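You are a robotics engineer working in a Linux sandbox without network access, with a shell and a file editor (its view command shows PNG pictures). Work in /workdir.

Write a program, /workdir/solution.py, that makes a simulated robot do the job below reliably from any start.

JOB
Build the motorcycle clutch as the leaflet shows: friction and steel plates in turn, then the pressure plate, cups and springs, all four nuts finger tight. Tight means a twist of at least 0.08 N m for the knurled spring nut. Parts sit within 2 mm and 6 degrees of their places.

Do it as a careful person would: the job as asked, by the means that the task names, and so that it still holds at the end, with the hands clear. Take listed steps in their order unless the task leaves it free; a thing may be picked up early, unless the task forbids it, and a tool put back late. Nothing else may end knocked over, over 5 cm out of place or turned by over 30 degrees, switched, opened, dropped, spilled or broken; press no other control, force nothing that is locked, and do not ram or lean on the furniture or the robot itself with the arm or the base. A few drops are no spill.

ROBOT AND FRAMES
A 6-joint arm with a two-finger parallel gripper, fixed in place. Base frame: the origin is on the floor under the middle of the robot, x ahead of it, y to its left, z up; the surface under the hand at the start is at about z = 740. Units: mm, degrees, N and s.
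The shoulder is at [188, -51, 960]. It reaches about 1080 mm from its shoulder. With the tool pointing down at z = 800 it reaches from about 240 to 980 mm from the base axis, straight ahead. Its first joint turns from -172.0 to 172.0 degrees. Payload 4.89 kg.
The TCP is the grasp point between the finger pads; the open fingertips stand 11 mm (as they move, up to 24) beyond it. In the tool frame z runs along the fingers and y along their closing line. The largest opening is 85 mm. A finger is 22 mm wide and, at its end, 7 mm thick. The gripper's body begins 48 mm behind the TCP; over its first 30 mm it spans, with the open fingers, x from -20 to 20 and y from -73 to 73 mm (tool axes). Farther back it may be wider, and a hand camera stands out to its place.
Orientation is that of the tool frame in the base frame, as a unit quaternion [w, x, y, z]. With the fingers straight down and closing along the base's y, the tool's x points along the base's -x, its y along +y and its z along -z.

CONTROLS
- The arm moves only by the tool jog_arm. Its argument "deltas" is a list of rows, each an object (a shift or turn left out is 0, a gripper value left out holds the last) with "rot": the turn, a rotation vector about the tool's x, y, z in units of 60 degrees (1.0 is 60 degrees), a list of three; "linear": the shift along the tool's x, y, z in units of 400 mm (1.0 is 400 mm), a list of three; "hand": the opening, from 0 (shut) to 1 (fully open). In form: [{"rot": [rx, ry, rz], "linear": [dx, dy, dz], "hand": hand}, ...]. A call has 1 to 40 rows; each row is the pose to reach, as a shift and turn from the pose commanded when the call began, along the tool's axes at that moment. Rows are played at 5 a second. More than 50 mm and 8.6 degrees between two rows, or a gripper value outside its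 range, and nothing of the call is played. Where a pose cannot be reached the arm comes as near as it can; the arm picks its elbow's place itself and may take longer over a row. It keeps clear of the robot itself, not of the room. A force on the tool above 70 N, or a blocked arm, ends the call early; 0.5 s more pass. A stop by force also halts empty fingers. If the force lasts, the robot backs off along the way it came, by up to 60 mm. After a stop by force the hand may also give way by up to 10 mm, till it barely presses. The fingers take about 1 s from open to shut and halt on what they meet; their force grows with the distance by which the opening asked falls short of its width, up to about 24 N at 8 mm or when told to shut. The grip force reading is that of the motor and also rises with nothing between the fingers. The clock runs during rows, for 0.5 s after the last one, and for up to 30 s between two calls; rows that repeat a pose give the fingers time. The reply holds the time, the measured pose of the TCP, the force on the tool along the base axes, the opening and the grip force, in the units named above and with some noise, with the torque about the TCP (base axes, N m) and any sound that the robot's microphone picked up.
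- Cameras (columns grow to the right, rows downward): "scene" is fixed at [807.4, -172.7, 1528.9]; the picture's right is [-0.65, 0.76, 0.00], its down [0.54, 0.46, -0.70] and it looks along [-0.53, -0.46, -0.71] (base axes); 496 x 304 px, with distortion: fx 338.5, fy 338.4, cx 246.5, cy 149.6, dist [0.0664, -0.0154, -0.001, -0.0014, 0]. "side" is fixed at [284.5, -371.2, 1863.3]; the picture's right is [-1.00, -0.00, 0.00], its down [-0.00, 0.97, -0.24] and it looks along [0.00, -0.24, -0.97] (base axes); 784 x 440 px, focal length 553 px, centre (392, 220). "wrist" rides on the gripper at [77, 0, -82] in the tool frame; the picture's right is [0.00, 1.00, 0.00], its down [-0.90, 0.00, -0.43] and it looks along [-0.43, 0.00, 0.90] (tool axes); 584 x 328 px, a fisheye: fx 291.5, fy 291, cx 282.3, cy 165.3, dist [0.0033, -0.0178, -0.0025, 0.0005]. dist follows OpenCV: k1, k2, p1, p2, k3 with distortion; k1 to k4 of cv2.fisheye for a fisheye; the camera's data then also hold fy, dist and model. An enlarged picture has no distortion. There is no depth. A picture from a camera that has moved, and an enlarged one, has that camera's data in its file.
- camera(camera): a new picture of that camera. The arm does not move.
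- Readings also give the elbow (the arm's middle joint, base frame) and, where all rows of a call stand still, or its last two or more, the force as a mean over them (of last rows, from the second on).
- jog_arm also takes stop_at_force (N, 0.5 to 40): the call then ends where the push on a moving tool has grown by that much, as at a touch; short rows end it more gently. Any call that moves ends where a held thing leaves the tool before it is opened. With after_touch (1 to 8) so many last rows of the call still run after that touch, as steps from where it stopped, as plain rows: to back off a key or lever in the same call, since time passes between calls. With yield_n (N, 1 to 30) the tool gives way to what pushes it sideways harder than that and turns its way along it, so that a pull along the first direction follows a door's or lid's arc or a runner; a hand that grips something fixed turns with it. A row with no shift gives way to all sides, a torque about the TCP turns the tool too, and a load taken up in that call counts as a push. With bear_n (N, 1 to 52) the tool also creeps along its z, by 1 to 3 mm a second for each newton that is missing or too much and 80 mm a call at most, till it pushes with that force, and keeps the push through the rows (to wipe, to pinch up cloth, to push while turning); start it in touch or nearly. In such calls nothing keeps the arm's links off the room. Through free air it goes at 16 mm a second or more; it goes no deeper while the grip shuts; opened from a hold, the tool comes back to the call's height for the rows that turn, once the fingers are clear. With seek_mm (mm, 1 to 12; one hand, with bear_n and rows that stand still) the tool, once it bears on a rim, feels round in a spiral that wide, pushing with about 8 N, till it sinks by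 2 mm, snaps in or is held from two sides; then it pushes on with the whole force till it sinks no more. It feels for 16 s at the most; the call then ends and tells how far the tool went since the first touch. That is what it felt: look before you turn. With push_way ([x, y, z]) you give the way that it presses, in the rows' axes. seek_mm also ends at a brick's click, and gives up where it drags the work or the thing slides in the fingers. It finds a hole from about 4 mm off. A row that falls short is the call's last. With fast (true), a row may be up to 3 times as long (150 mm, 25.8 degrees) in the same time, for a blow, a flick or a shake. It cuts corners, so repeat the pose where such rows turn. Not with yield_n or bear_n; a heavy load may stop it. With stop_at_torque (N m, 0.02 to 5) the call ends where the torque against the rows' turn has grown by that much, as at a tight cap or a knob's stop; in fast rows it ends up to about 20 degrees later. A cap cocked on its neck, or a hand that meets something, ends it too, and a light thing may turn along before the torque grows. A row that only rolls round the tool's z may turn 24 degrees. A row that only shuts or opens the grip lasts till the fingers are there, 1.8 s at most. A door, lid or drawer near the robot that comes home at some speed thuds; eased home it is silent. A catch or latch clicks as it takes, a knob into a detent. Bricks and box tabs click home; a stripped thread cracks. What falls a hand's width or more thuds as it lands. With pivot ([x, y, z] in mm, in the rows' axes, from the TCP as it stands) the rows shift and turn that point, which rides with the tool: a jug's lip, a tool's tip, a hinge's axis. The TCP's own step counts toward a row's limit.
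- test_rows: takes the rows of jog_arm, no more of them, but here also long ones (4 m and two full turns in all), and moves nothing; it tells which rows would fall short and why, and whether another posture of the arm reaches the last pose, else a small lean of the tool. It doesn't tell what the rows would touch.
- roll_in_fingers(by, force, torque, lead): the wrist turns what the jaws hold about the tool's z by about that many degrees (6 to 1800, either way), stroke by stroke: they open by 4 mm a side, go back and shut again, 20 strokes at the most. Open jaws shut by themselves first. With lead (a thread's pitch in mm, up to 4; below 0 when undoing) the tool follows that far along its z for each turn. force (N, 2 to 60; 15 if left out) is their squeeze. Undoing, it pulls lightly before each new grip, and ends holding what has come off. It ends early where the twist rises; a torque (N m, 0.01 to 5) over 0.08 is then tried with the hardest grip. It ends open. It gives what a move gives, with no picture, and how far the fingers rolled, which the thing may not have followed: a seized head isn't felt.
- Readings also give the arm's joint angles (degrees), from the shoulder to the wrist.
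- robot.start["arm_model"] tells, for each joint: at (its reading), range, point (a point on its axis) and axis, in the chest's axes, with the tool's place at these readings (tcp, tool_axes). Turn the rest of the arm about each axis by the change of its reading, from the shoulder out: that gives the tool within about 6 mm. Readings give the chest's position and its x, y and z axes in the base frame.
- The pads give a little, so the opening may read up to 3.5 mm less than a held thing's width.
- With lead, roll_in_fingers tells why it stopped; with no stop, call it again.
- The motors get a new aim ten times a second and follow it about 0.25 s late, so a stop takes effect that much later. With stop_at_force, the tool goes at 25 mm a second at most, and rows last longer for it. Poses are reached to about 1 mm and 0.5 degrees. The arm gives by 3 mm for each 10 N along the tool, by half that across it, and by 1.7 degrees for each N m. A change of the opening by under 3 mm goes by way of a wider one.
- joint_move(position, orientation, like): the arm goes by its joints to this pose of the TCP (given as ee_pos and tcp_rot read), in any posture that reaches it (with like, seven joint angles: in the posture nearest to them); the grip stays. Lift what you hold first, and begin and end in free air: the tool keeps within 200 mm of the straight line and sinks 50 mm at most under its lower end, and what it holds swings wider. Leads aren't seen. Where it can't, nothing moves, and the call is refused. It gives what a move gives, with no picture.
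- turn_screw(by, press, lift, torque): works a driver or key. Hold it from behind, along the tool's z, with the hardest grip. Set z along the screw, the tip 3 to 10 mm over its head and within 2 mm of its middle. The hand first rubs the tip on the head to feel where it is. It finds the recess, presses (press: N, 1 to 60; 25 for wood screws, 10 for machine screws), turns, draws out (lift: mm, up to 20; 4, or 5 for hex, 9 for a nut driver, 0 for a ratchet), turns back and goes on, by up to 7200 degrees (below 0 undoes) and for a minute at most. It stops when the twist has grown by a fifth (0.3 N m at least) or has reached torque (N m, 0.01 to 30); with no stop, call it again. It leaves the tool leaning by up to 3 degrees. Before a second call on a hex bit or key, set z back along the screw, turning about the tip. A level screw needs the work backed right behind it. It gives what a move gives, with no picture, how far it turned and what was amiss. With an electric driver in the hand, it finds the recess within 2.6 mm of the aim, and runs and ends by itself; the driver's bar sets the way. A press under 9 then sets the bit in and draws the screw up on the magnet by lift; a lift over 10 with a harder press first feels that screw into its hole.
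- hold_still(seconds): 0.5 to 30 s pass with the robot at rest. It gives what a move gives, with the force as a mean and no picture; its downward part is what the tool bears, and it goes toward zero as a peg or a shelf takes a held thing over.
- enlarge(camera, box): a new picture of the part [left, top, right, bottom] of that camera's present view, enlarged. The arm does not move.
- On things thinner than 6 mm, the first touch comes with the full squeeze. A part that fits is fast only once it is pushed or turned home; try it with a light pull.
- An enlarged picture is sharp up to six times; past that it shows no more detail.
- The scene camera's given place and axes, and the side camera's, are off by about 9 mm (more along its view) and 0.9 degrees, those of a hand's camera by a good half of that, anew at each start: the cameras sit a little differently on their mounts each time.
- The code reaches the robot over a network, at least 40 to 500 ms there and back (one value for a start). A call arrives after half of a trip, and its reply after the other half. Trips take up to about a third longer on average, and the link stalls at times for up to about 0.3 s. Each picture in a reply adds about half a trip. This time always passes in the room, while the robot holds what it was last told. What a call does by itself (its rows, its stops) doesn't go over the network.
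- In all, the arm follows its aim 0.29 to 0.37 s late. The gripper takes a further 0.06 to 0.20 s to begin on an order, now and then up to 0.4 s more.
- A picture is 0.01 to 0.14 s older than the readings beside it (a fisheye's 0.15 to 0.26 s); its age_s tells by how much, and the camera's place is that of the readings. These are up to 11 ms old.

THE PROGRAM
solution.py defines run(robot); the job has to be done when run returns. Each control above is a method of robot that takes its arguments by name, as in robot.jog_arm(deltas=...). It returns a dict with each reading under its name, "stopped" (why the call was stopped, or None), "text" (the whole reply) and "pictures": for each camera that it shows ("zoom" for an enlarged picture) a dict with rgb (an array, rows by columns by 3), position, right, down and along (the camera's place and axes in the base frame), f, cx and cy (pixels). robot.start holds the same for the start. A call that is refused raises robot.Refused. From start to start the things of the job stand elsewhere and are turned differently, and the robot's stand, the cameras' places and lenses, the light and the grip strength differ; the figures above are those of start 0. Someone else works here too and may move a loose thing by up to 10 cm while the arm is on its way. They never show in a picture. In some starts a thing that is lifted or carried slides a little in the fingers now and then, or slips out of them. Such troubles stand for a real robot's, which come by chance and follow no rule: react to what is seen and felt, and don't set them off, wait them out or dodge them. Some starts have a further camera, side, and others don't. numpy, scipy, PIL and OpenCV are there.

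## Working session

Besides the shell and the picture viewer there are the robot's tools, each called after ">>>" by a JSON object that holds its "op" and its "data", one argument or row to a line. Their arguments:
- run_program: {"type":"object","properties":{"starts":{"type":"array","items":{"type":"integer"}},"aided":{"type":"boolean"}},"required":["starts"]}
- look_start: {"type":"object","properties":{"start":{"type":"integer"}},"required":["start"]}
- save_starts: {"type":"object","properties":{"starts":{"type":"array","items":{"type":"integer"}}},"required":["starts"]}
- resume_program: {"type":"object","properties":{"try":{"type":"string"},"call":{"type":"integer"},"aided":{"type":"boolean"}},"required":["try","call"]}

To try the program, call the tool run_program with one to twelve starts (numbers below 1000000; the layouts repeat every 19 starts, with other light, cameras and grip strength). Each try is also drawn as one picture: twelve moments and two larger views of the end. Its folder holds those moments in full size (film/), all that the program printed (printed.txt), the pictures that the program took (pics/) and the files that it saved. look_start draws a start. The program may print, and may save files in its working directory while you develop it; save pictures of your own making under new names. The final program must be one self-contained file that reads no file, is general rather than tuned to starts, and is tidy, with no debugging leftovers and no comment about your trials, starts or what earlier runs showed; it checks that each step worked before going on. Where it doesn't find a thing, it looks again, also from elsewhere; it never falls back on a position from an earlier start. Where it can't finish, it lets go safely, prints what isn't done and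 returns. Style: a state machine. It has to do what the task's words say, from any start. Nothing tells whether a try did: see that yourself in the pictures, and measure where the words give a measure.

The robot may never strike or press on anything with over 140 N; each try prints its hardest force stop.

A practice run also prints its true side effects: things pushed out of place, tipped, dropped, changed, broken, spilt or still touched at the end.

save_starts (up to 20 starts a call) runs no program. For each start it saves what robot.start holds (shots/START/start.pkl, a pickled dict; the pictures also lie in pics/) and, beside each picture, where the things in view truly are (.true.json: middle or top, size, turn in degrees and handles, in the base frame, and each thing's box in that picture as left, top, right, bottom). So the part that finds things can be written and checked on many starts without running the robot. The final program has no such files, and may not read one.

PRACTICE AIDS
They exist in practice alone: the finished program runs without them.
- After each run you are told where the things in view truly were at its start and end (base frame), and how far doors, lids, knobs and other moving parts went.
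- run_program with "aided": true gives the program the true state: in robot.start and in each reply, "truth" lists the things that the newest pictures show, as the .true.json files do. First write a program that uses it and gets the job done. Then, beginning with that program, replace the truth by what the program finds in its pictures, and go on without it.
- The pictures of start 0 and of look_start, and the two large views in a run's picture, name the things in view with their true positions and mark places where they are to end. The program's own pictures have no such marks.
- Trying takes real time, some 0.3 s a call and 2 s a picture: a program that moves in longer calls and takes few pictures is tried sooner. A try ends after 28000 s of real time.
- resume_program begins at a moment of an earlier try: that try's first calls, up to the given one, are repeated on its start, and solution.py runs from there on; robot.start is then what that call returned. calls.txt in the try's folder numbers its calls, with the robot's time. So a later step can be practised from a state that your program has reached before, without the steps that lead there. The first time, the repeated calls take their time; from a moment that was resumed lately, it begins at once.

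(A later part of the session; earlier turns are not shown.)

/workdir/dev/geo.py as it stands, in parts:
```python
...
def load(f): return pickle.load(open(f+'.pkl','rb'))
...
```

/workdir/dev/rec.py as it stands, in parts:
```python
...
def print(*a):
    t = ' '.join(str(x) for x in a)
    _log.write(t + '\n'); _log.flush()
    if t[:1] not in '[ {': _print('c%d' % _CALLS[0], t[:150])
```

View /workdir/runs/044_start301/film.png

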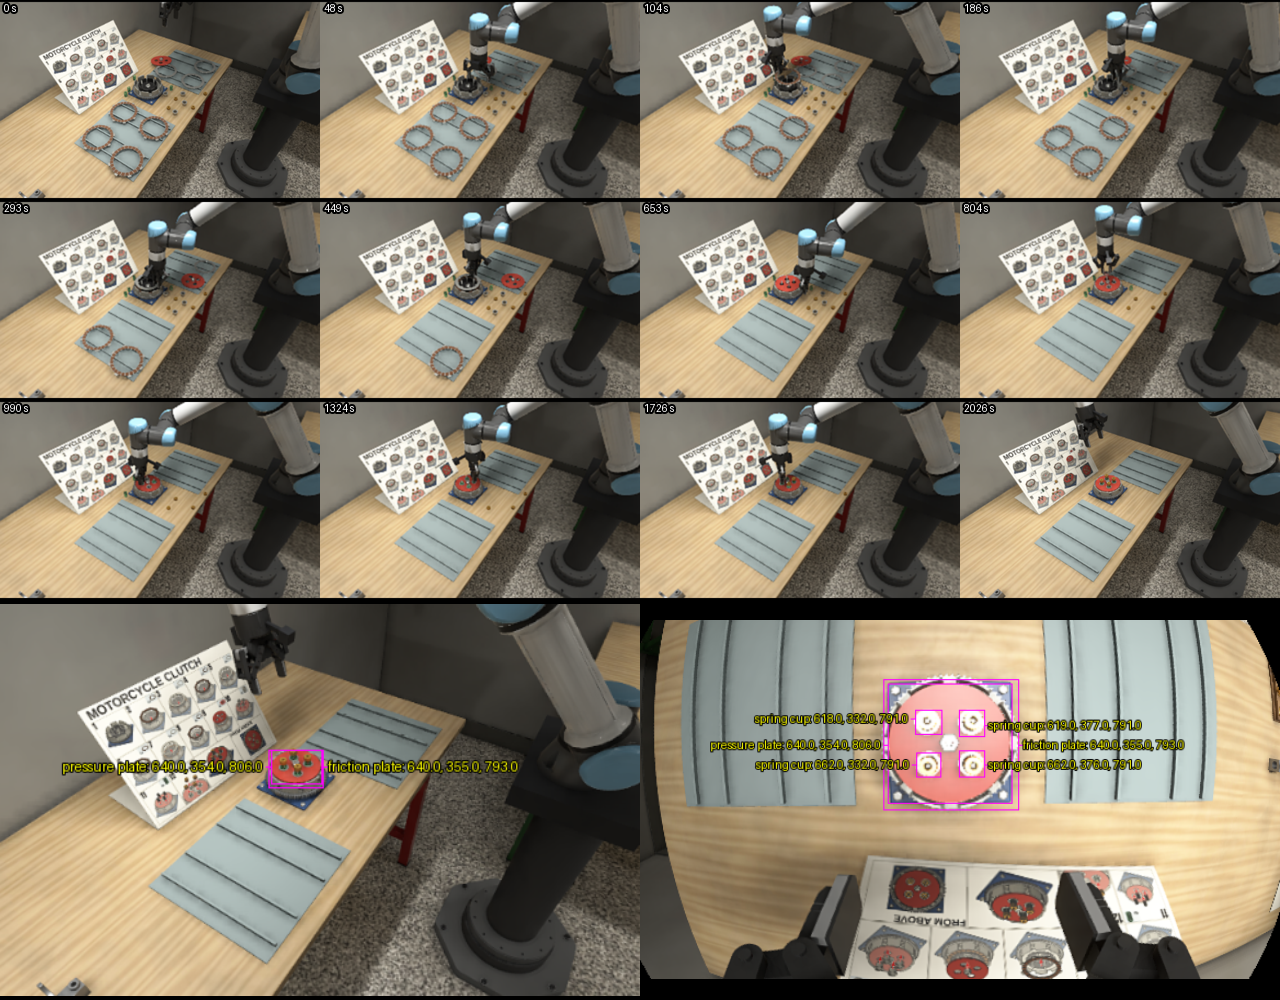

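```bash
cd /workdir; ls runs/044_start301; ls runs/044_start301/pics | tail -8; ls runs/044_start301/film; tail -30 runs/044_start301/calls.txt | cut -c1-260; cat dev/t56.py dev/sv.py
```

```text
calls.txt
film
film.png
pics
printed.txt
solution.py
861_zoom.json
861_zoom.png
866_zoom.json
866_zoom.png
874_zoom.json
874_zoom.png
877_zoom.json
877_zoom.png
00_0s.png
01_48s.png
02_104s.png
03_186s.png
04_293s.png
05_449s.png
06_653s.png
07_804s.png
08_990s.png
09_1324s.png
10_1726s.png
11_2026s.png
780 1825.1 s roll_in_fingers
781 1826.4 s jog_arm
782 1828.2 s jog_arm
783 1828.6 s enlarge
784 1831.7 s jog_arm
785 1832.1 s enlarge
786 1835.2 s jog_arm
787 1835.5 s enlarge
788 1837.4 s jog_arm
789 1839.0 s jog_arm
790 1842.0 s jog_arm
791 1844.0 s jog_arm
792 1845.6 s jog_arm
793 1847.1 s jog_arm
794 1850.5 s jog_arm
795 1850.9 s enlarge
796 1852.8 s jog_arm
797 1854.4 s jog_arm
798 1856.0 s jog_arm
799 1857.6 s jog_arm
800 1858.0 s enlarge
801 1860.2 s jog_arm
802 1923.7 s roll_in_fingers
803 1985.1 s roll_in_fingers
804 2019.3 s roll_in_fingers
805 2020.5 s jog_arm
806 2022.4 s jog_arm
807 2022.7 s enlarge
808 2025.2 s jog_arm
809 2025.6 s enlarge
from lib import *
import os
ims=[]
for p in sorted(glob.glob('/workdir/runs/%s_*'%sys.argv[1])):
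    run=os.path.basename(p); D=[d for d in views_of(run) if d['tag']=='check']
    ims.append(label(cv2.resize(bgr(mkview(D[-1])),(300,300),interpolation=cv2.INTER_AREA),run))
tile(ims,'/workdir/v/a.png',4)
# show views: sv.py run n1 n2 ... [-c cols] ; draws the state's models
from lib import *
import argparse
ap=argparse.ArgumentParser(); ap.add_argument('run'); ap.add_argument('n',nargs='+',type=int); ap.add_argument('-c',type=int,default=2); ap.add_argument('-s',type=float,default=1); ap.add_argument('-m',action='store_true'); ap.add_argument('-o',default='/workdir/v/a.png')
a=ap.parse_args(); D=views_of(a.run); K={k.name:k for k in (FRICTION,STEEL,PRESSURE,CUP,SPRING,NUT)}
ims=[]
for n in a.n:
    d=D[n]; v=mkview(d); im=bgr(v).copy()
    if a.m and d['state']:
        for p in d['state']['loose']:
            draw(v,moved(p['frame'],facing_edges(v,K[p['kind']],p['frame'])),im)
        h=d['state']['job'].get('held')
        if h is not None:
            f=v.tool@h; draw(v,moved(f,facing_edges(v,K[d['state']['part']['kind']],f)),im,(255,0,255))
    ims.append(label(im,'%d %s t%.0f'%(d['n'],d['tag'],d['t'])))
tile(ims,a.o,a.c,a.s)
```

```bash
cd /workdir; cat > dev/t58.py <<'E'
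import sys,glob,os,cv2,numpy as np
ims=[]
for p in sorted(glob.glob('/workdir/runs/%s_*'%sys.argv[1])):
    z=sorted(glob.glob(p+'/pics/*_zoom.png'),key=lambda s:int(os.path.basename(s).split('_')[0]))
    im=cv2.resize(cv2.imread(z[-2]),(380,380),interpolation=cv2.INTER_AREA)
    cv2.putText(im,os.path.basename(p),(4,16),0,0.55,(0,255,0),2); ims.append(im)
while len(ims)%3: ims.append(0*ims[0])
cv2.imwrite('/workdir/v/end_%s.png'%sys.argv[1],np.vstack([np.hstack(ims[i:i+3]) for i in range(0,len(ims),3)]))
E
python3 dev/t58.py 044
```

```text
(no output)
```

View /workdir/v/end_044.png

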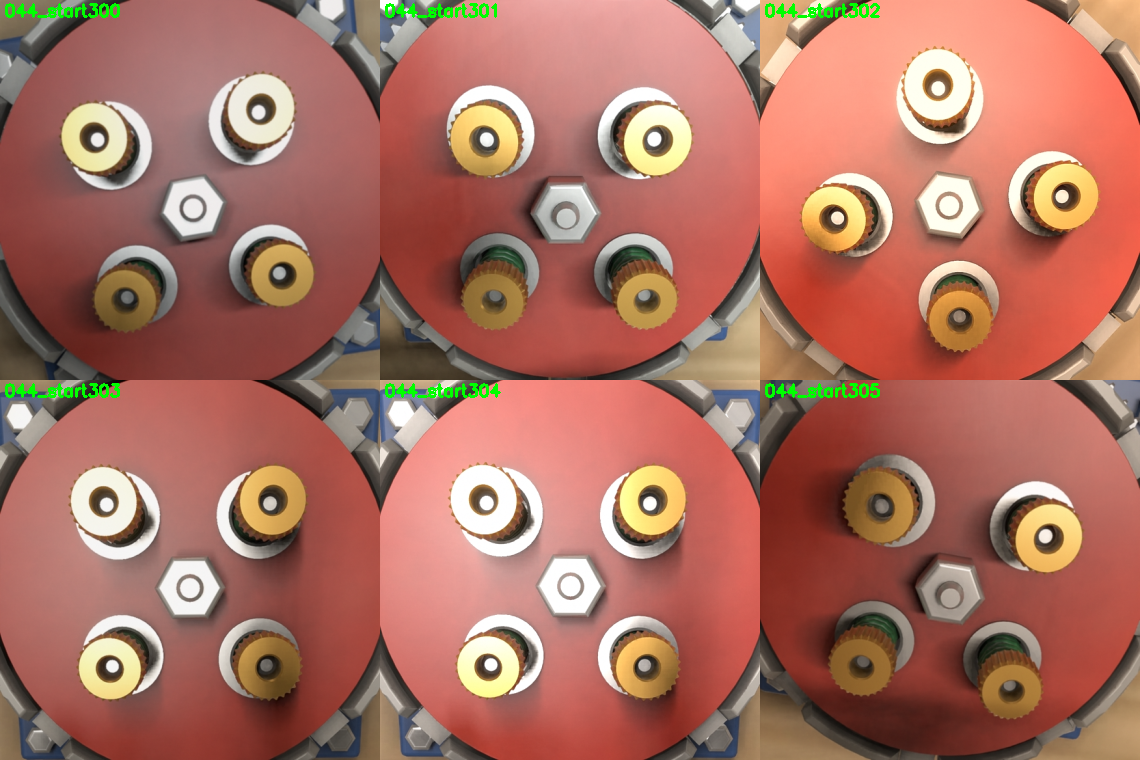

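>>> {"op": "run_program", "data": {
  "starts": [306,307,308,309,310,311,312],
  "aided": false
}}

```text
start 306: the program ran to its end; ended at 1740 s after 738 calls; force stops 0; side effects: none; picture: runs/045_start306/film.png
truly, at the start (base frame, mm): friction plate middle [395.0, -577.0, 755.0], turned 180.0 degrees; steel clutch plate middle [15.0, -577.0, 754.0], turned -177.0 degrees; friction plate middle [395.0, -747.0, 755.0], turned 176.0 degrees; steel clutch plate middle [15.0, -747.0, 754.0], turned 178.0 degrees; friction plate middle [576.0, -560.0, 755.0], turned -169.0 degrees; steel clutch plate middle [-155.0, -576.0, 754.0], turned -180.0 degrees; friction plate middle [565.0, -747.0, 755.0], turned 177.0 degrees; pressure plate middle [-161.0, -670.0, 766.0], turned 140.0 degrees; spring cup middle [154.0, -631.0, 750.0], turned -98.0 degrees; clutch spring middle [126.0, -558.0, 755.0], turned -64.0 degrees; spring cup middle [197.0, -583.0, 750.0], turned 61.0 degrees; clutch spring middle [289.0, -686.0, 755.0], turned 66.0 degrees; spring cup middle [247.0, -556.0, 750.0], turned 164.0 degrees; clutch spring middle [259.0, -606.0, 755.0], turned -119.0 degrees; spring cup middle [-67.0, -483.0, 750.0], turned -4.0 degrees; clutch spring middle [287.0, -476.0, 755.0], turned -113.0 degrees
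truly, at the end (base frame, mm): friction plate middle [205.0, -740.0, 780.0], turned -180.0 degrees; steel clutch plate middle [205.0, -740.0, 784.0], turned 180.0 degrees; friction plate middle [205.0, -740.0, 774.0], turned -180.0 degrees; steel clutch plate middle [204.0, -740.0, 777.0], turned -180.0 degrees; friction plate middle [205.0, -740.0, 793.0], turned -180.0 degrees; steel clutch plate middle [205.0, -741.0, 790.0], turned 180.0 degrees; friction plate middle [205.0, -740.0, 787.0], turned -180.0 degrees; pressure plate middle [205.0, -741.0, 806.0], turned 90.0 degrees; spring cup middle [183.0, -718.0, 791.0], turned -98.0 degrees; clutch spring middle [183.0, -718.0, 798.0], turned -67.0 degrees; spring cup middle [226.0, -718.0, 791.0], turned 37.0 degrees; clutch spring middle [226.0, -718.0, 798.0], turned 69.0 degrees; spring cup middle [182.0, -763.0, 791.0], turned 159.0 degrees; clutch spring middle [182.0, -762.0, 798.0], turned -119.0 degrees; spring cup middle [226.0, -762.0, 791.0], turned -1.0 degrees; clutch spring middle [226.0, -762.0, 798.0], turned -128.0 degrees
check: the cup does not sit in its place
the clutch is built

start 307: the program ran to its end; ended at 1515 s after 625 calls; force stops 0; side effects: none; picture: runs/045_start307/film.png
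truly, at the start (base frame, mm): friction plate middle [445.0, -477.0, 755.0], turned 180.0 degrees; steel clutch plate middle [65.0, -477.0, 754.0], turned -177.0 degrees; friction plate middle [445.0, -647.0, 755.0], turned 176.0 degrees; steel clutch plate middle [65.0, -647.0, 754.0], turned 178.0 degrees; friction plate middle [615.0, -477.0, 755.0], turned -175.0 degrees; steel clutch plate middle [-89.0, -478.0, 754.0], turned -177.0 degrees; friction plate middle [615.0, -647.0, 755.0], turned 177.0 degrees; pressure plate middle [75.0, -457.0, 766.0], turned 168.0 degrees; spring cup middle [340.0, -560.0, 750.0], turned -81.0 degrees; clutch spring middle [168.0, -641.0, 755.0], turned -31.0 degrees; spring cup middle [227.0, -489.0, 750.0], turned 158.0 degrees; clutch spring middle [335.0, -496.0, 755.0], turned -169.0 degrees; spring cup middle [262.0, -410.0, 750.0], turned -82.0 degrees; clutch spring middle [331.0, -376.0, 755.0], turned -47.0 degrees; spring cup middle [292.0, -497.0, 750.0], turned 50.0 degrees; clutch spring middle [168.0, -686.0, 755.0], turned -23.0 degrees
truly, at the end (base frame, mm): friction plate middle [255.0, -640.0, 780.0], turned -180.0 degrees; steel clutch plate middle [255.0, -641.0, 790.0], turned -180.0 degrees; friction plate middle [255.0, -640.0, 774.0], turned 180.0 degrees; steel clutch plate middle [255.0, -640.0, 777.0], turned -180.0 degrees; friction plate middle [255.0, -640.0, 793.0], turned -180.0 degrees; steel clutch plate middle [255.0, -640.0, 784.0], turned 179.0 degrees; friction plate middle [254.0, -640.0, 787.0], turned -180.0 degrees; pressure plate middle [255.0, -640.0, 806.0], turned 90.0 degrees; spring cup middle [277.0, -618.0, 791.0], turned -85.0 degrees; clutch spring middle [277.0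, -618.0, 798.0], turned -33.0 degrees; spring cup middle [233.0, -618.0, 791.0], turned 127.0 degrees; clutch spring middle [233.0, -619.0, 798.0], turned 160.0 degrees; spring cup middle [277.0, -662.0, 791.0], turned -82.0 degrees; clutch spring middle [276.0, -661.0, 798.0], turned -123.0 degrees; spring cup middle [233.0, -663.0, 791.0], turned 54.0 degrees; clutch spring middle [233.0, -663.0, 798.0], turned -5.0 degrees
the clutch is built

start 308: the program ran to its end; ended at 1860 s after 721 calls; force stops 0; side effects: none; picture: runs/045_start308/film.png
truly, at the start (base frame, mm): friction plate middle [395.0, -527.0, 755.0], turned 180.0 degrees; steel clutch plate middle [15.0, -527.0, 754.0], turned -177.0 degrees; friction plate middle [395.0, -697.0, 755.0], turned 176.0 degrees; steel clutch plate middle [15.0, -697.0, 754.0], turned 178.0 degrees; friction plate middle [555.0, -502.0, 754.0], turned -177.0 degrees; steel clutch plate middle [-155.0, -527.0, 754.0], turned -179.0 degrees; friction plate middle [565.0, -697.0, 755.0], turned 177.0 degrees; pressure plate middle [-207.0, -565.0, 766.0], turned -131.0 degrees; spring cup middle [131.0, -547.0, 750.0], turned -130.0 degrees; clutch spring middle [262.0, -789.0, 755.0], turned -87.0 degrees; spring cup middle [281.0, -523.0, 750.0], turned -148.0 degrees; clutch spring middle [98.0, -432.0, 755.0], turned -139.0 degrees; spring cup middle [170.0, -443.0, 750.0], turned 56.0 degrees; clutch spring middle [218.0, -465.0, 755.0], turned 149.0 degrees; spring cup middle [194.0, -567.0, 750.0], turned -113.0 degrees; clutch spring middle [119.0, -606.0, 755.0], turned 78.0 degrees
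truly, at the end (base frame, mm): friction plate middle [204.0, -690.0, 780.0], turned -180.0 degrees; steel clutch plate middle [205.0, -690.0, 784.0], turned 179.0 degrees; friction plate middle [205.0, -690.0, 774.0], turned -180.0 degrees; steel clutch plate middle [205.0, -689.0, 777.0], turned -180.0 degrees; friction plate middle [205.0, -690.0, 793.0], turned 180.0 degrees; friction plate middle [205.0, -690.0, 787.0], turned -180.0 degrees; pressure plate middle [205.0, -690.0, 806.0], turned -90.0 degrees; spring cup middle [183.0, -711.0, 791.0], turned -128.0 degrees; clutch spring middle [183.0, -711.0, 798.0], turned -135.0 degrees; spring cup middle [227.0, -711.0, 791.0], turned -113.0 degrees; clutch spring middle [227.0, -668.0, 798.0], turned -125.0 degrees; spring cup middle [183.0, -668.0, 791.0], turned 69.0 degrees; clutch spring middle [227.0, -711.0, 798.0], turned 152.0 degrees; spring cup middle [226.0, -668.0, 791.0], turned -113.0 degrees; clutch spring middle [183.0, -668.0, 798.0], turned 92.0 degrees; knurled spring nut middle [227.0, -668.0, 820.0], turned 130.0 degrees
carry: the pressure plate slipped out
the clutch is built

start 309: the program ran to its end; ended at 1567 s after 661 calls; force stops 0; side effects: none; picture: runs/045_start309/film.png
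truly, at the start (base frame, mm): friction plate middle [545.0, -577.0, 755.0], turned 180.0 degrees; steel clutch plate middle [165.0, -577.0, 754.0], turned -177.0 degrees; friction plate middle [545.0, -747.0, 755.0], turned 176.0 degrees; steel clutch plate middle [165.0, -748.0, 754.0], turned 179.0 degrees; friction plate middle [741.0, -571.0, 755.0], turned -176.0 degrees; steel clutch plate middle [4.0, -573.0, 754.0], turned -179.0 degrees; friction plate middle [715.0, -747.0, 755.0], turned 177.0 degrees; pressure plate middle [94.0, -722.0, 766.0], turned -90.0 degrees; spring cup middle [386.0, -630.0, 750.0], turned -120.0 degrees; clutch spring middle [428.0, -622.0, 755.0], turned -4.0 degrees; spring cup middle [383.0, -565.0, 750.0], turned -41.0 degrees; clutch spring middle [298.0, -593.0, 755.0], turned 179.0 degrees; spring cup middle [377.0, -842.0, 750.0], turned 147.0 degrees; clutch spring middle [106.0, -477.0, 755.0], turned -50.0 degrees; spring cup middle [440.0, -480.0, 750.0], turned 91.0 degrees; clutch spring middle [285.0, -522.0, 755.0], turned 110.0 degrees
truly, at the end (base frame, mm): friction plate middle [355.0, -740.0, 780.0], turned -180.0 degrees; steel clutch plate middle [355.0, -740.0, 777.0], turned 179.0 degrees; friction plate middle [355.0, -740.0, 774.0], turned -180.0 degrees; steel clutch plate middle [355.0, -741.0, 784.0], turned 180.0 degrees; friction plate middle [355.0, -740.0, 793.0], turned 180.0 degrees; steel clutch plate middle [355.0, -741.0, 790.0], turned 180.0 degrees; friction plate middle [355.0, -740.0, 787.0], turned 180.0 degrees; pressure plate middle [355.0, -740.0, 806.0], turned -90.0 degrees; spring cup middle [376.0, -718.0, 791.0], turned -130.0 degrees; clutch spring middle [377.0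, -718.0, 798.0], turned -3.0 degrees; spring cup middle [333.0, -718.0, 791.0], turned -82.0 degrees; clutch spring middle [333.0, -761.0, 798.0], turned -178.0 degrees; spring cup middle [376.0, -762.0, 791.0], turned 159.0 degrees; clutch spring middle [377.0, -762.0, 798.0], turned -50.0 degrees; spring cup middle [333.0, -761.0, 791.0], turned 84.0 degrees; clutch spring middle [333.0, -717.0, 798.0], turned 169.0 degrees
pick: the cup is not where it was
the clutch is built

start 310: the program ran to its end; ended at 1893 s after 854 calls; force stops 0; side effects: none; picture: runs/045_start310/film.png
truly, at the start (base frame, mm): friction plate middle [345.0, -527.0, 755.0], turned 180.0 degrees; steel clutch plate middle [-35.0, -527.0, 754.0], turned -177.0 degrees; friction plate middle [345.0, -697.0, 755.0], turned 176.0 degrees; steel clutch plate middle [-35.0, -697.0, 754.0], turned 178.0 degrees; friction plate middle [507.0, -529.0, 755.0], turned -177.0 degrees; steel clutch plate middle [-205.0, -526.0, 754.0], turned 180.0 degrees; friction plate middle [515.0, -697.0, 755.0], turned 177.0 degrees; pressure plate middle [-213.0, -629.0, 765.0], turned -2.0 degrees; spring cup middle [190.0, -796.0, 750.0], turned -90.0 degrees; clutch spring middle [146.0, -837.0, 755.0], turned 11.0 degrees; spring cup middle [232.0, -537.0, 750.0], turned -67.0 degrees; clutch spring middle [159.0, -433.0, 755.0], turned -20.0 degrees; spring cup middle [182.0, -552.0, 750.0], turned -16.0 degrees; clutch spring middle [146.0, -786.0, 755.0], turned -25.0 degrees; spring cup middle [210.0, -602.0, 750.0], turned -127.0 degrees; clutch spring middle [3.0, -792.0, 755.0], turned 26.0 degrees
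truly, at the end (base frame, mm): friction plate middle [155.0, -690.0, 780.0], turned -180.0 degrees; steel clutch plate middle [155.0, -690.0, 784.0], turned -180.0 degrees; friction plate middle [156.0, -690.0, 774.0], turned 180.0 degrees; steel clutch plate middle [155.0, -690.0, 777.0], turned 179.0 degrees; friction plate middle [155.0, -690.0, 793.0], turned 180.0 degrees; steel clutch plate middle [155.0, -690.0, 790.0], turned 180.0 degrees; friction plate middle [155.0, -689.0, 787.0], turned 180.0 degrees; pressure plate middle [155.0, -690.0, 806.0], turned -91.0 degrees; spring cup middle [177.0, -712.0, 791.0], turned -71.0 degrees; clutch spring middle [176.0, -712.0, 798.0], turned 12.0 degrees; spring cup middle [133.0, -669.0, 791.0], turned -158.0 degrees; clutch spring middle [177.0, -668.0, 798.0], turned -22.0 degrees; spring cup middle [133.0, -712.0, 791.0], turned -37.0 degrees; clutch spring middle [133.0, -712.0, 798.0], turned -40.0 degrees; spring cup middle [177.0, -669.0, 791.0], turned -143.0 degrees; clutch spring middle [133.0, -669.0, 798.0], turned 42.0 degrees
pick: the fingers hold 0.0 mm, not a cup
insert: the spring does not go down to its place
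the clutch is built

start 311: the program ran to its end; ended at 1677 s after 665 calls; force stops 0; side effects: none; picture: runs/045_start311/film.png
truly, at the start (base frame, mm): friction plate middle [793.0, -22.0, 755.0], turned -135.0 degrees; steel clutch plate middle [525.0, -291.0, 754.0], turned -132.0 degrees; friction plate middle [914.0, -142.0, 755.0], turned -139.0 degrees; steel clutch plate middle [645.0, -411.0, 754.0], turned -137.0 degrees; friction plate middle [907.0, 119.0, 755.0], turned -132.0 degrees; steel clutch plate middle [426.0, -410.0, 754.0], turned -129.0 degrees; friction plate middle [1034.0, -22.0, 755.0], turned -138.0 degrees; pressure plate middle [600.0, -491.0, 766.0], turned -26.0 degrees; spring cup middle [832.0, -345.0, 750.0], turned 27.0 degrees; clutch spring middle [728.0, -358.0, 755.0], turned -34.0 degrees; spring cup middle [691.0, -176.0, 750.0], turned -63.0 degrees; clutch spring middle [571.0, -205.0, 755.0], turned -115.0 degrees; spring cup middle [646.0, -247.0, 750.0], turned -171.0 degrees; clutch spring middle [341.0, -335.0, 755.0], turned 174.0 degrees; spring cup middle [683.0, -302.0, 750.0], turned 133.0 degrees; clutch spring middle [703.0, -101.0, 755.0], turned -24.0 degrees
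truly, at the end (base frame, mm): friction plate middle [775.0, -272.0, 780.0], turned -135.0 degrees; steel clutch plate middle [774.0, -272.0, 777.0], turned -135.0 degrees; friction plate middle [774.0, -272.0, 774.0], turned -135.0 degrees; steel clutch plate middle [774.0, -271.0, 784.0], turned -135.0 degrees; friction plate middle [774.0, -271.0, 793.0], turned -135.0 degrees; steel clutch plate middle [774.0, -272.0, 790.0], turned -44.0 degrees; friction plate middle [775.0, -272.0, 787.0], turned -135.0 degrees; pressure plate middle [774.0, -272.0, 806.0], turned 45.0 degrees; spring cup middle [774.0, -303.0, 791.0], turned 13.0 degrees; clutch spring middle [774.0, -303.0, 798.0], turned -35.0 degrees; spring cup middle [774.0, -241.0, 791.0], turned -80.0 degrees; clutch spring middle [744.0, -272.0, 798.0], turned -143.0 degrees; spring cup middle [805.0, -272.0, 791.0], turned -159.0 degrees; clutch spring middle [805.0, -272.0, 798.0], turned -128.0 degrees; spring cup middle [743.0, -272.0, 791.0], turned 136.0 degrees; clutch spring middle [774.0, -241.0, 798.0], turned -40.0 degrees
the clutch is built

start 312: the program ran to its end; ended at 1835 s after 838 calls; force stops 0; side effects: none; picture: runs/045_start312/film.png
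truly, at the start (base frame, mm): friction plate middle [495.0, -577.0, 755.0], turned -180.0 degrees; steel clutch plate middle [115.0, -577.0, 754.0], turned -177.0 degrees; friction plate middle [495.0, -747.0, 755.0], turned 176.0 degrees; steel clutch plate middle [115.0, -747.0, 754.0], turned 178.0 degrees; friction plate middle [687.0, -549.0, 753.0], turned -171.0 degrees; steel clutch plate middle [-55.0, -577.0, 754.0], turned -179.0 degrees; friction plate middle [665.0, -747.0, 755.0], turned 177.0 degrees; pressure plate middle [76.0, -655.0, 766.0], turned 146.0 degrees; spring cup middle [370.0, -649.0, 750.0], turned 149.0 degrees; clutch spring middle [215.0, -822.0, 755.0], turned 110.0 degrees; spring cup middle [293.0, -607.0, 750.0], turned -172.0 degrees; clutch spring middle [209.0, -517.0, 755.0], turned 106.0 degrees; spring cup middle [262.0, -840.0, 750.0], turned -100.0 degrees; clutch spring middle [480.0, -480.0, 755.0], turned -7.0 degrees; spring cup middle [226.0, -587.0, 750.0], turned 36.0 degrees; clutch spring middle [255.0, -652.0, 755.0], turned -5.0 degrees
truly, at the end (base frame, mm): friction plate middle [305.0, -741.0, 780.0], turned -180.0 degrees; steel clutch plate middle [305.0, -741.0, 784.0], turned -180.0 degrees; friction plate middle [305.0, -741.0, 774.0], turned 180.0 degrees; steel clutch plate middle [305.0, -740.0, 777.0], turned 180.0 degrees; friction plate middle [305.0, -740.0, 793.0], turned 135.0 degrees; steel clutch plate middle [305.0, -740.0, 790.0], turned 180.0 degrees; friction plate middle [305.0, -740.0, 787.0], turned -180.0 degrees; pressure plate middle [305.0, -740.0, 806.0], turned -89.0 degrees; spring cup middle [326.0, -718.0, 791.0], turned 143.0 degrees; clutch spring middle [283.0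, -762.0, 798.0], turned 112.0 degrees; spring cup middle [282.0, -719.0, 791.0], turned -144.0 degrees; clutch spring middle [326.0, -719.0, 798.0], turned 151.0 degrees; spring cup middle [283.0, -762.0, 791.0], turned -94.0 degrees; clutch spring middle [327.0, -762.0, 798.0], turned -69.0 degrees; spring cup middle [327.0, -762.0, 791.0], turned 5.0 degrees; clutch spring middle [282.0, -718.0, 798.0], turned -5.0 degrees
check: the cup does not sit in its place
pick: the fingers hold 9.5 mm, not a cup
check: the cup does not sit in its place
check: the cup does not sit in its place
the clutch is built
```

```bash
cd /workdir; python3 dev/t58.py 045; for s in 306 308 310 312; do echo == $s; cat runs/045_start$s/printed.txt; ls runs/045_start$s/pics/*_zoom.png | wc -l; done; ls runs/045_start308/pics | grep png | sort -n | tr '\n' ' ' | cut -c1-2500; cat runs/045_start308/pics/$(ls runs/045_start308/pics | grep zoom.json | head -1)
```

```text
== 306
check: the cup does not sit in its place
the clutch is built
166
== 308
carry: the pressure plate slipped out
the clutch is built
148
== 310
pick: the fingers hold 0.0 mm, not a cup
insert: the spring does not go down to its place
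the clutch is built
149
== 312
check: the cup does not sit in its place
pick: the fingers hold 9.5 mm, not a cup
check: the cup does not sit in its place
check: the cup does not sit in its place
the clutch is built
183
000_scene.png 000_side.png 000_wrist.png 001_scene.png 003_zoom.png 006_zoom.png 008_zoom.png 011_zoom.png 013_zoom.png 016_zoom.png 018_zoom.png 021_zoom.png 023_zoom.png 026_zoom.png 028_zoom.png 031_zoom.png 033_zoom.png 036_zoom.png 038_zoom.png 041_zoom.png 043_zoom.png 046_zoom.png 048_zoom.png 051_zoom.png 053_zoom.png 064_zoom.png 080_zoom.png 085_zoom.png 087_zoom.png 090_zoom.png 099_zoom.png 115_zoom.png 119_zoom.png 122_zoom.png 124_zoom.png 132_zoom.png 161_zoom.png 165_zoom.png 167_zoom.png 170_zoom.png 177_zoom.png 181_zoom.png 186_zoom.png 189_zoom.png 198_zoom.png 211_zoom.png 215_zoom.png 217_zoom.png 220_zoom.png 230_zoom.png 236_zoom.png 240_zoom.png 243_zoom.png 245_zoom.png 256_zoom.png 258_zoom.png 263_zoom.png 265_zoom.png 274_zoom.png 281_zoom.png 287_zoom.png 289_zoom.png 298_zoom.png 301_zoom.png 305_zoom.png 307_zoom.png 316_zoom.png 318_zoom.png 321_zoom.png 329_zoom.png 346_zoom.png 350_zoom.png 352_zoom.png 354_zoom.png 363_zoom.png 365_zoom.png 367_zoom.png 379_zoom.png 384_zoom.png 392_zoom.png 397_zoom.png 399_zoom.png 401_zoom.png 409_zoom.png 414_zoom.png 422_zoom.png 426_zoom.png 428_zoom.png 430_zoom.png 439_zoom.png 444_zoom.png 449_zoom.png 453_zoom.png 455_zoom.png 457_zoom.png 469_zoom.png 474_zoom.png 478_zoom.png 482_zoom.png 484_zoom.png 487_zoom.png 495_zoom.png 501_zoom.png 507_zoom.png 512_zoom.png 514_zoom.png 516_zoom.png 525_zoom.png 532_zoom.png 553_zoom.png 555_zoom.png 557_zoom.png 566_zoom.png 571_zoom.png 581_zoom.png 583_zoom.png 585_zoom.png 594_zoom.png 600_zoom.png 609_zoom.png 631_zoom.png 633_zoom.png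 635_zoom.png 643_zoom.png 648_zoom.png 656_zoom.png 658_zoom.png 660_zoom.png 669_zoom.png 674_zoom.png 683_zoom.png 685_zoom.png 687_zoom.png 694_zoom.png 700_zoom.png 709_zoom.png 711_zoom.png 713_zoom.png 720_zoom.png 725_zoom.png 734_zoom.png 736_zoom.png 738_zoom.png 753_zoom.png 755_zoom.png 757_zoom.png 759_zoom.png 761_zoom.png 770_zoom.png 775_zoom.png 783_zoom.png 786_zoom.png 
{"position": [225.0, -661.8, 1139.4], "right": [0.9852, 0.1718, -0.0006], "down": [0.1684, -0.9656, 0.198], "along": [0.0333, -0.1952, -0.9802], "f": 399.7, "cx": 292.6, "cy": 294.9, "age_s": 0.215}
```

View /workdir/v/end_045.png

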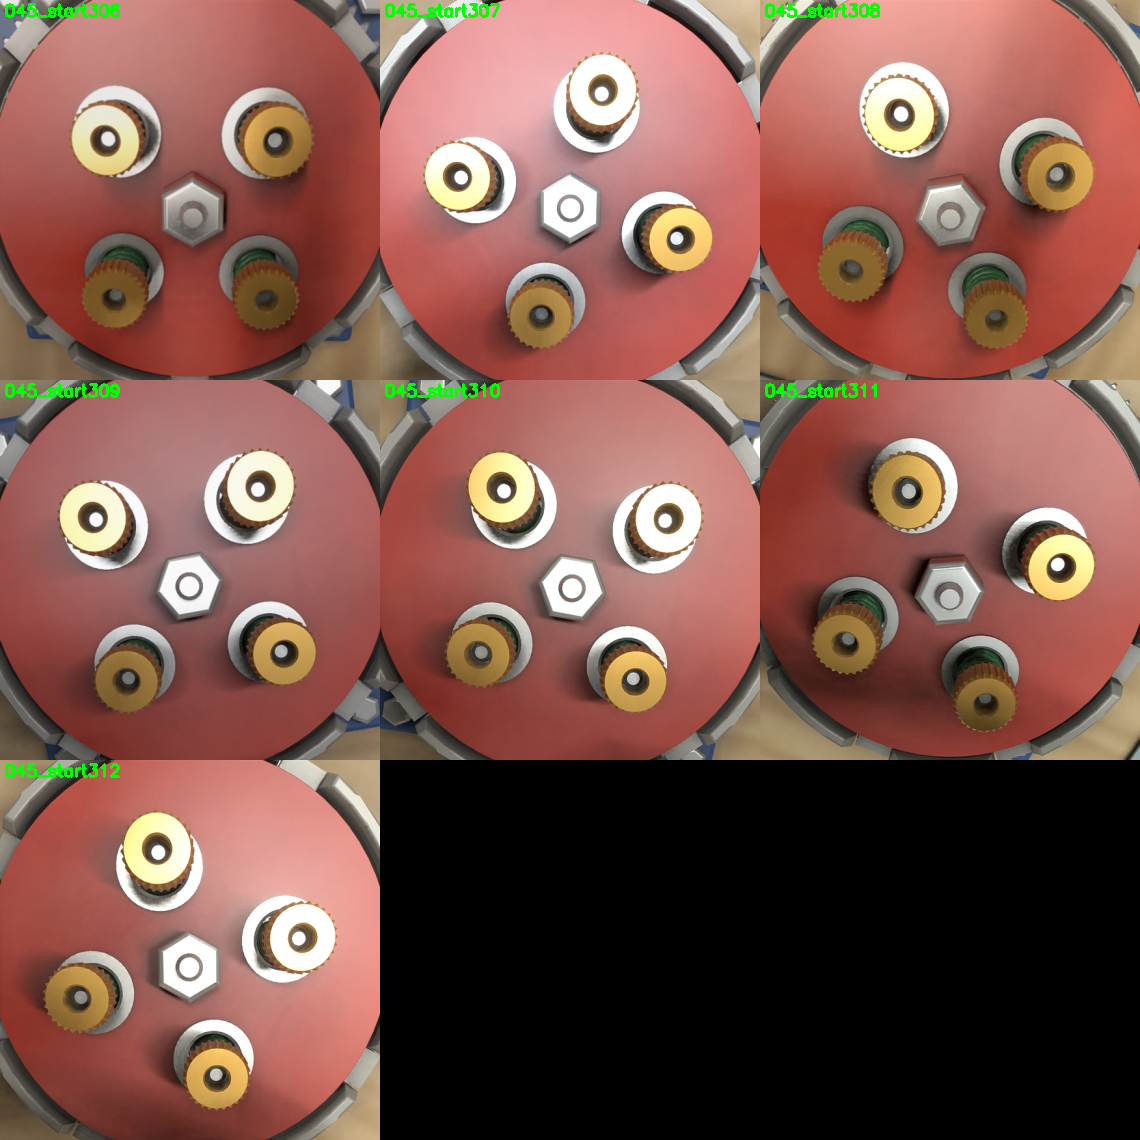

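View /workdir/runs/045_start308/film.png

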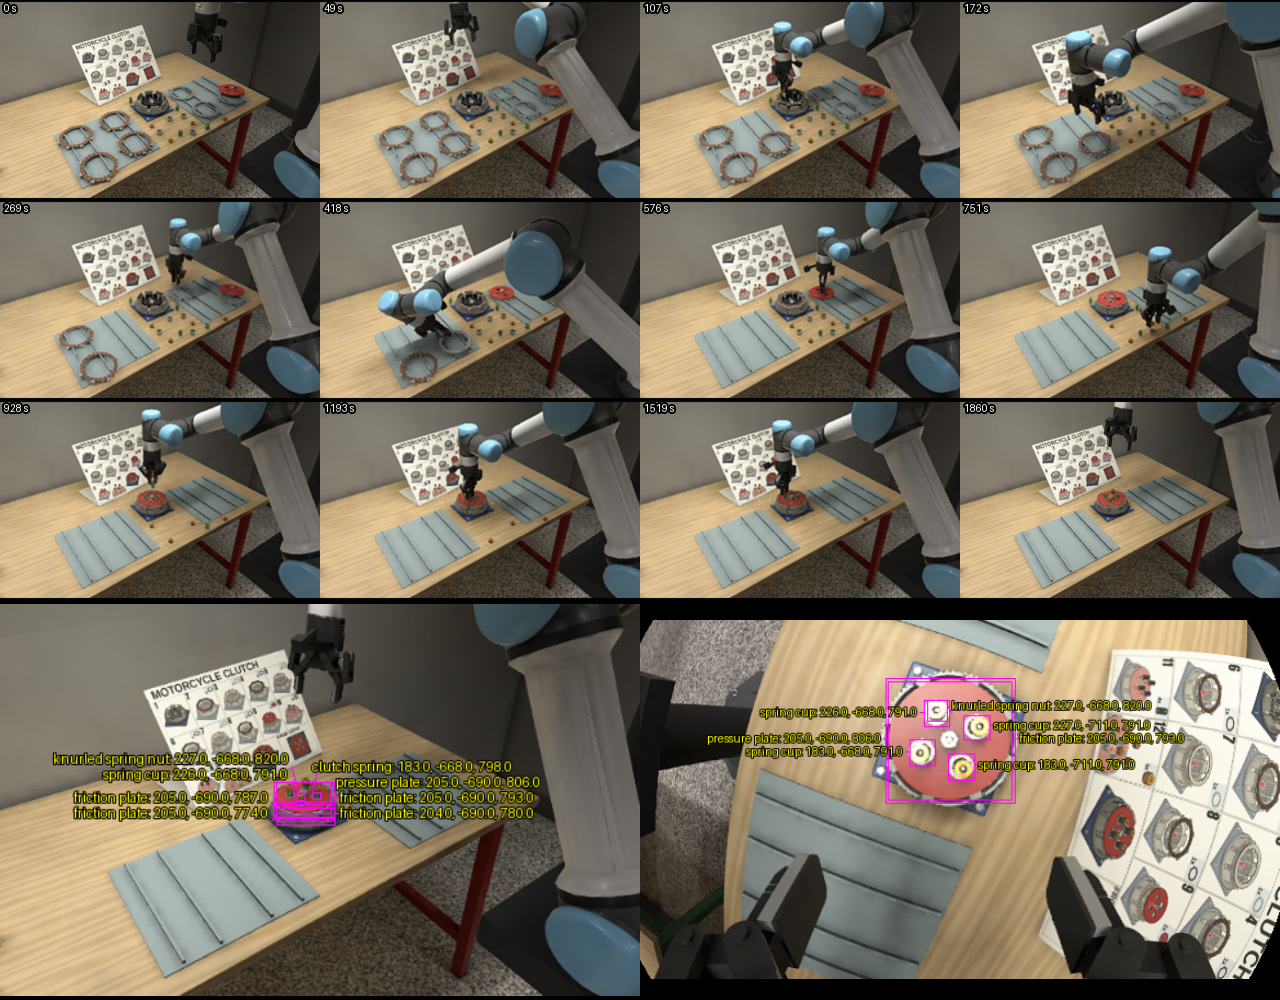

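```bash
cd /workdir; cat > dev/t59.py <<'E'
import sys,glob,os,cv2,json,numpy as np
run,out,cols=sys.argv[1],sys.argv[2],int(sys.argv[3]); S=1200//cols
ims=[]
for n in sys.argv[4:]:
    im=cv2.resize(cv2.imread('/workdir/runs/%s/pics/%03d_zoom.png'%(run,int(n))),(S,S),interpolation=cv2.INTER_AREA)
    cv2.putText(im,n,(4,16),0,0.55,(0,255,0),2); ims.append(im)
while len(ims)%cols: ims.append(0*ims[0])
cv2.imwrite(out,np.vstack([np.hstack(ims[i:i+cols]) for i in range(0,len(ims),cols)]))
E
python3 dev/t59.py 045_start308 v/a.png 5 85 119 165 186 215 236 240 243 263 287 305 321 350 352 397
cat > dev/t60.py <<'E'
import sys,glob,os,json,numpy as np
run=sys.argv[1]; c=np.array([float(sys.argv[2]),float(sys.argv[3]),801.6])
o=[]
for p in sorted(glob.glob('/workdir/runs/%s/pics/*_zoom.json'%run),key=lambda s:int(os.path.basename(s).split('_')[0])):
    d=json.load(open(p)); v=c-d['position']; r=np.linalg.norm(v)
    if abs(r-170)<12 and v@d['along']/r>0.998: o.append(os.path.basename(p).split('_')[0])
print(' '.join(o))
E
python3 dev/t60.py 045_start308 205 -690; python3 dev/t60.py 045_start312 305 -740; python3 dev/t60.py 045_start306 205 -740
python3 dev/t59.py 045_start312 v/b.png 6 $(python3 dev/t60.py 045_start312 305 -740)
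python3 dev/t59.py 045_start306 v/c.png 6 $(python3 dev/t60.py 045_start306 205 -740)
```

```text
379
337
297
```

View /workdir/v/a.png

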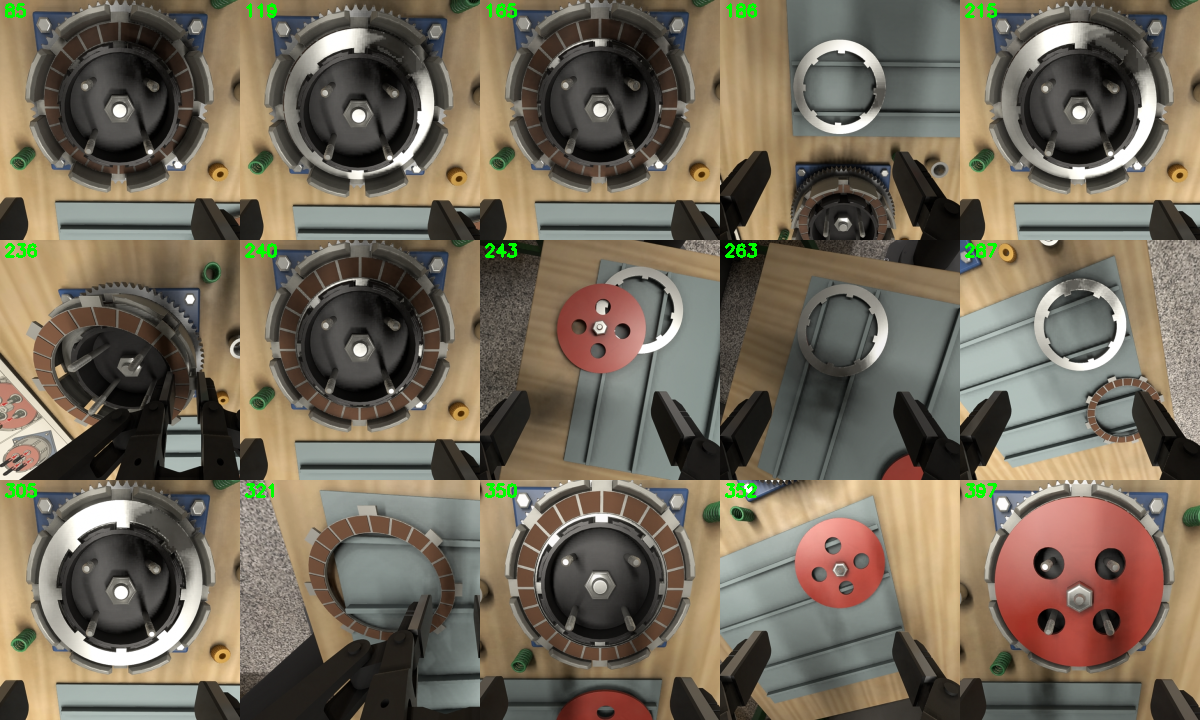

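View /workdir/v/b.png

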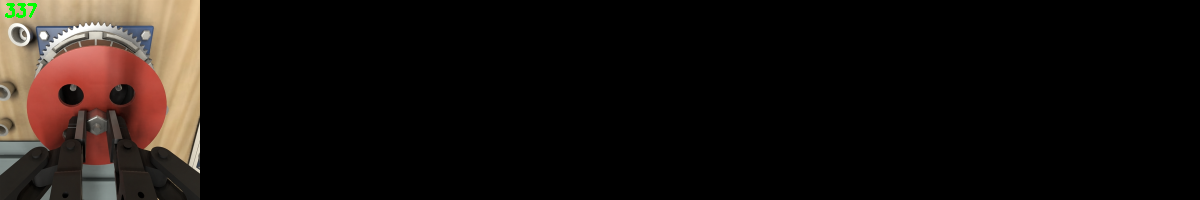

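View /workdir/v/c.png

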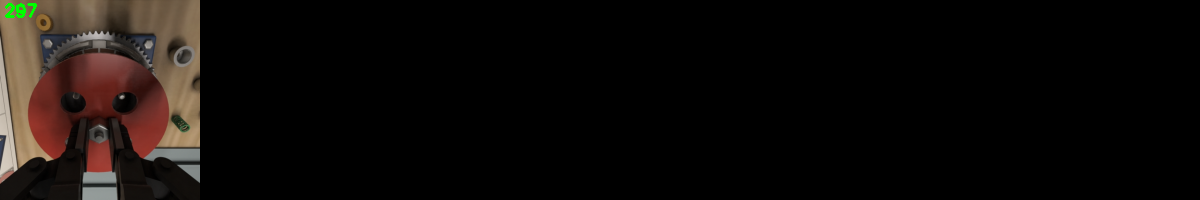

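```bash
cd /workdir; L() { ls runs/$1/pics | grep zoom.png | cut -d_ -f1 | sed 's/^0*//' | sort -n | awk -v a=$2 '$1>a' | head -$3 | tr '\n' ' '; }
python3 dev/t59.py 045_start312 v/b.png 9 $(L 045_start312 345 72); python3 dev/t59.py 045_start306 v/c.png 9 $(L 045_start306 305 45)
```

```text
(no output)
```

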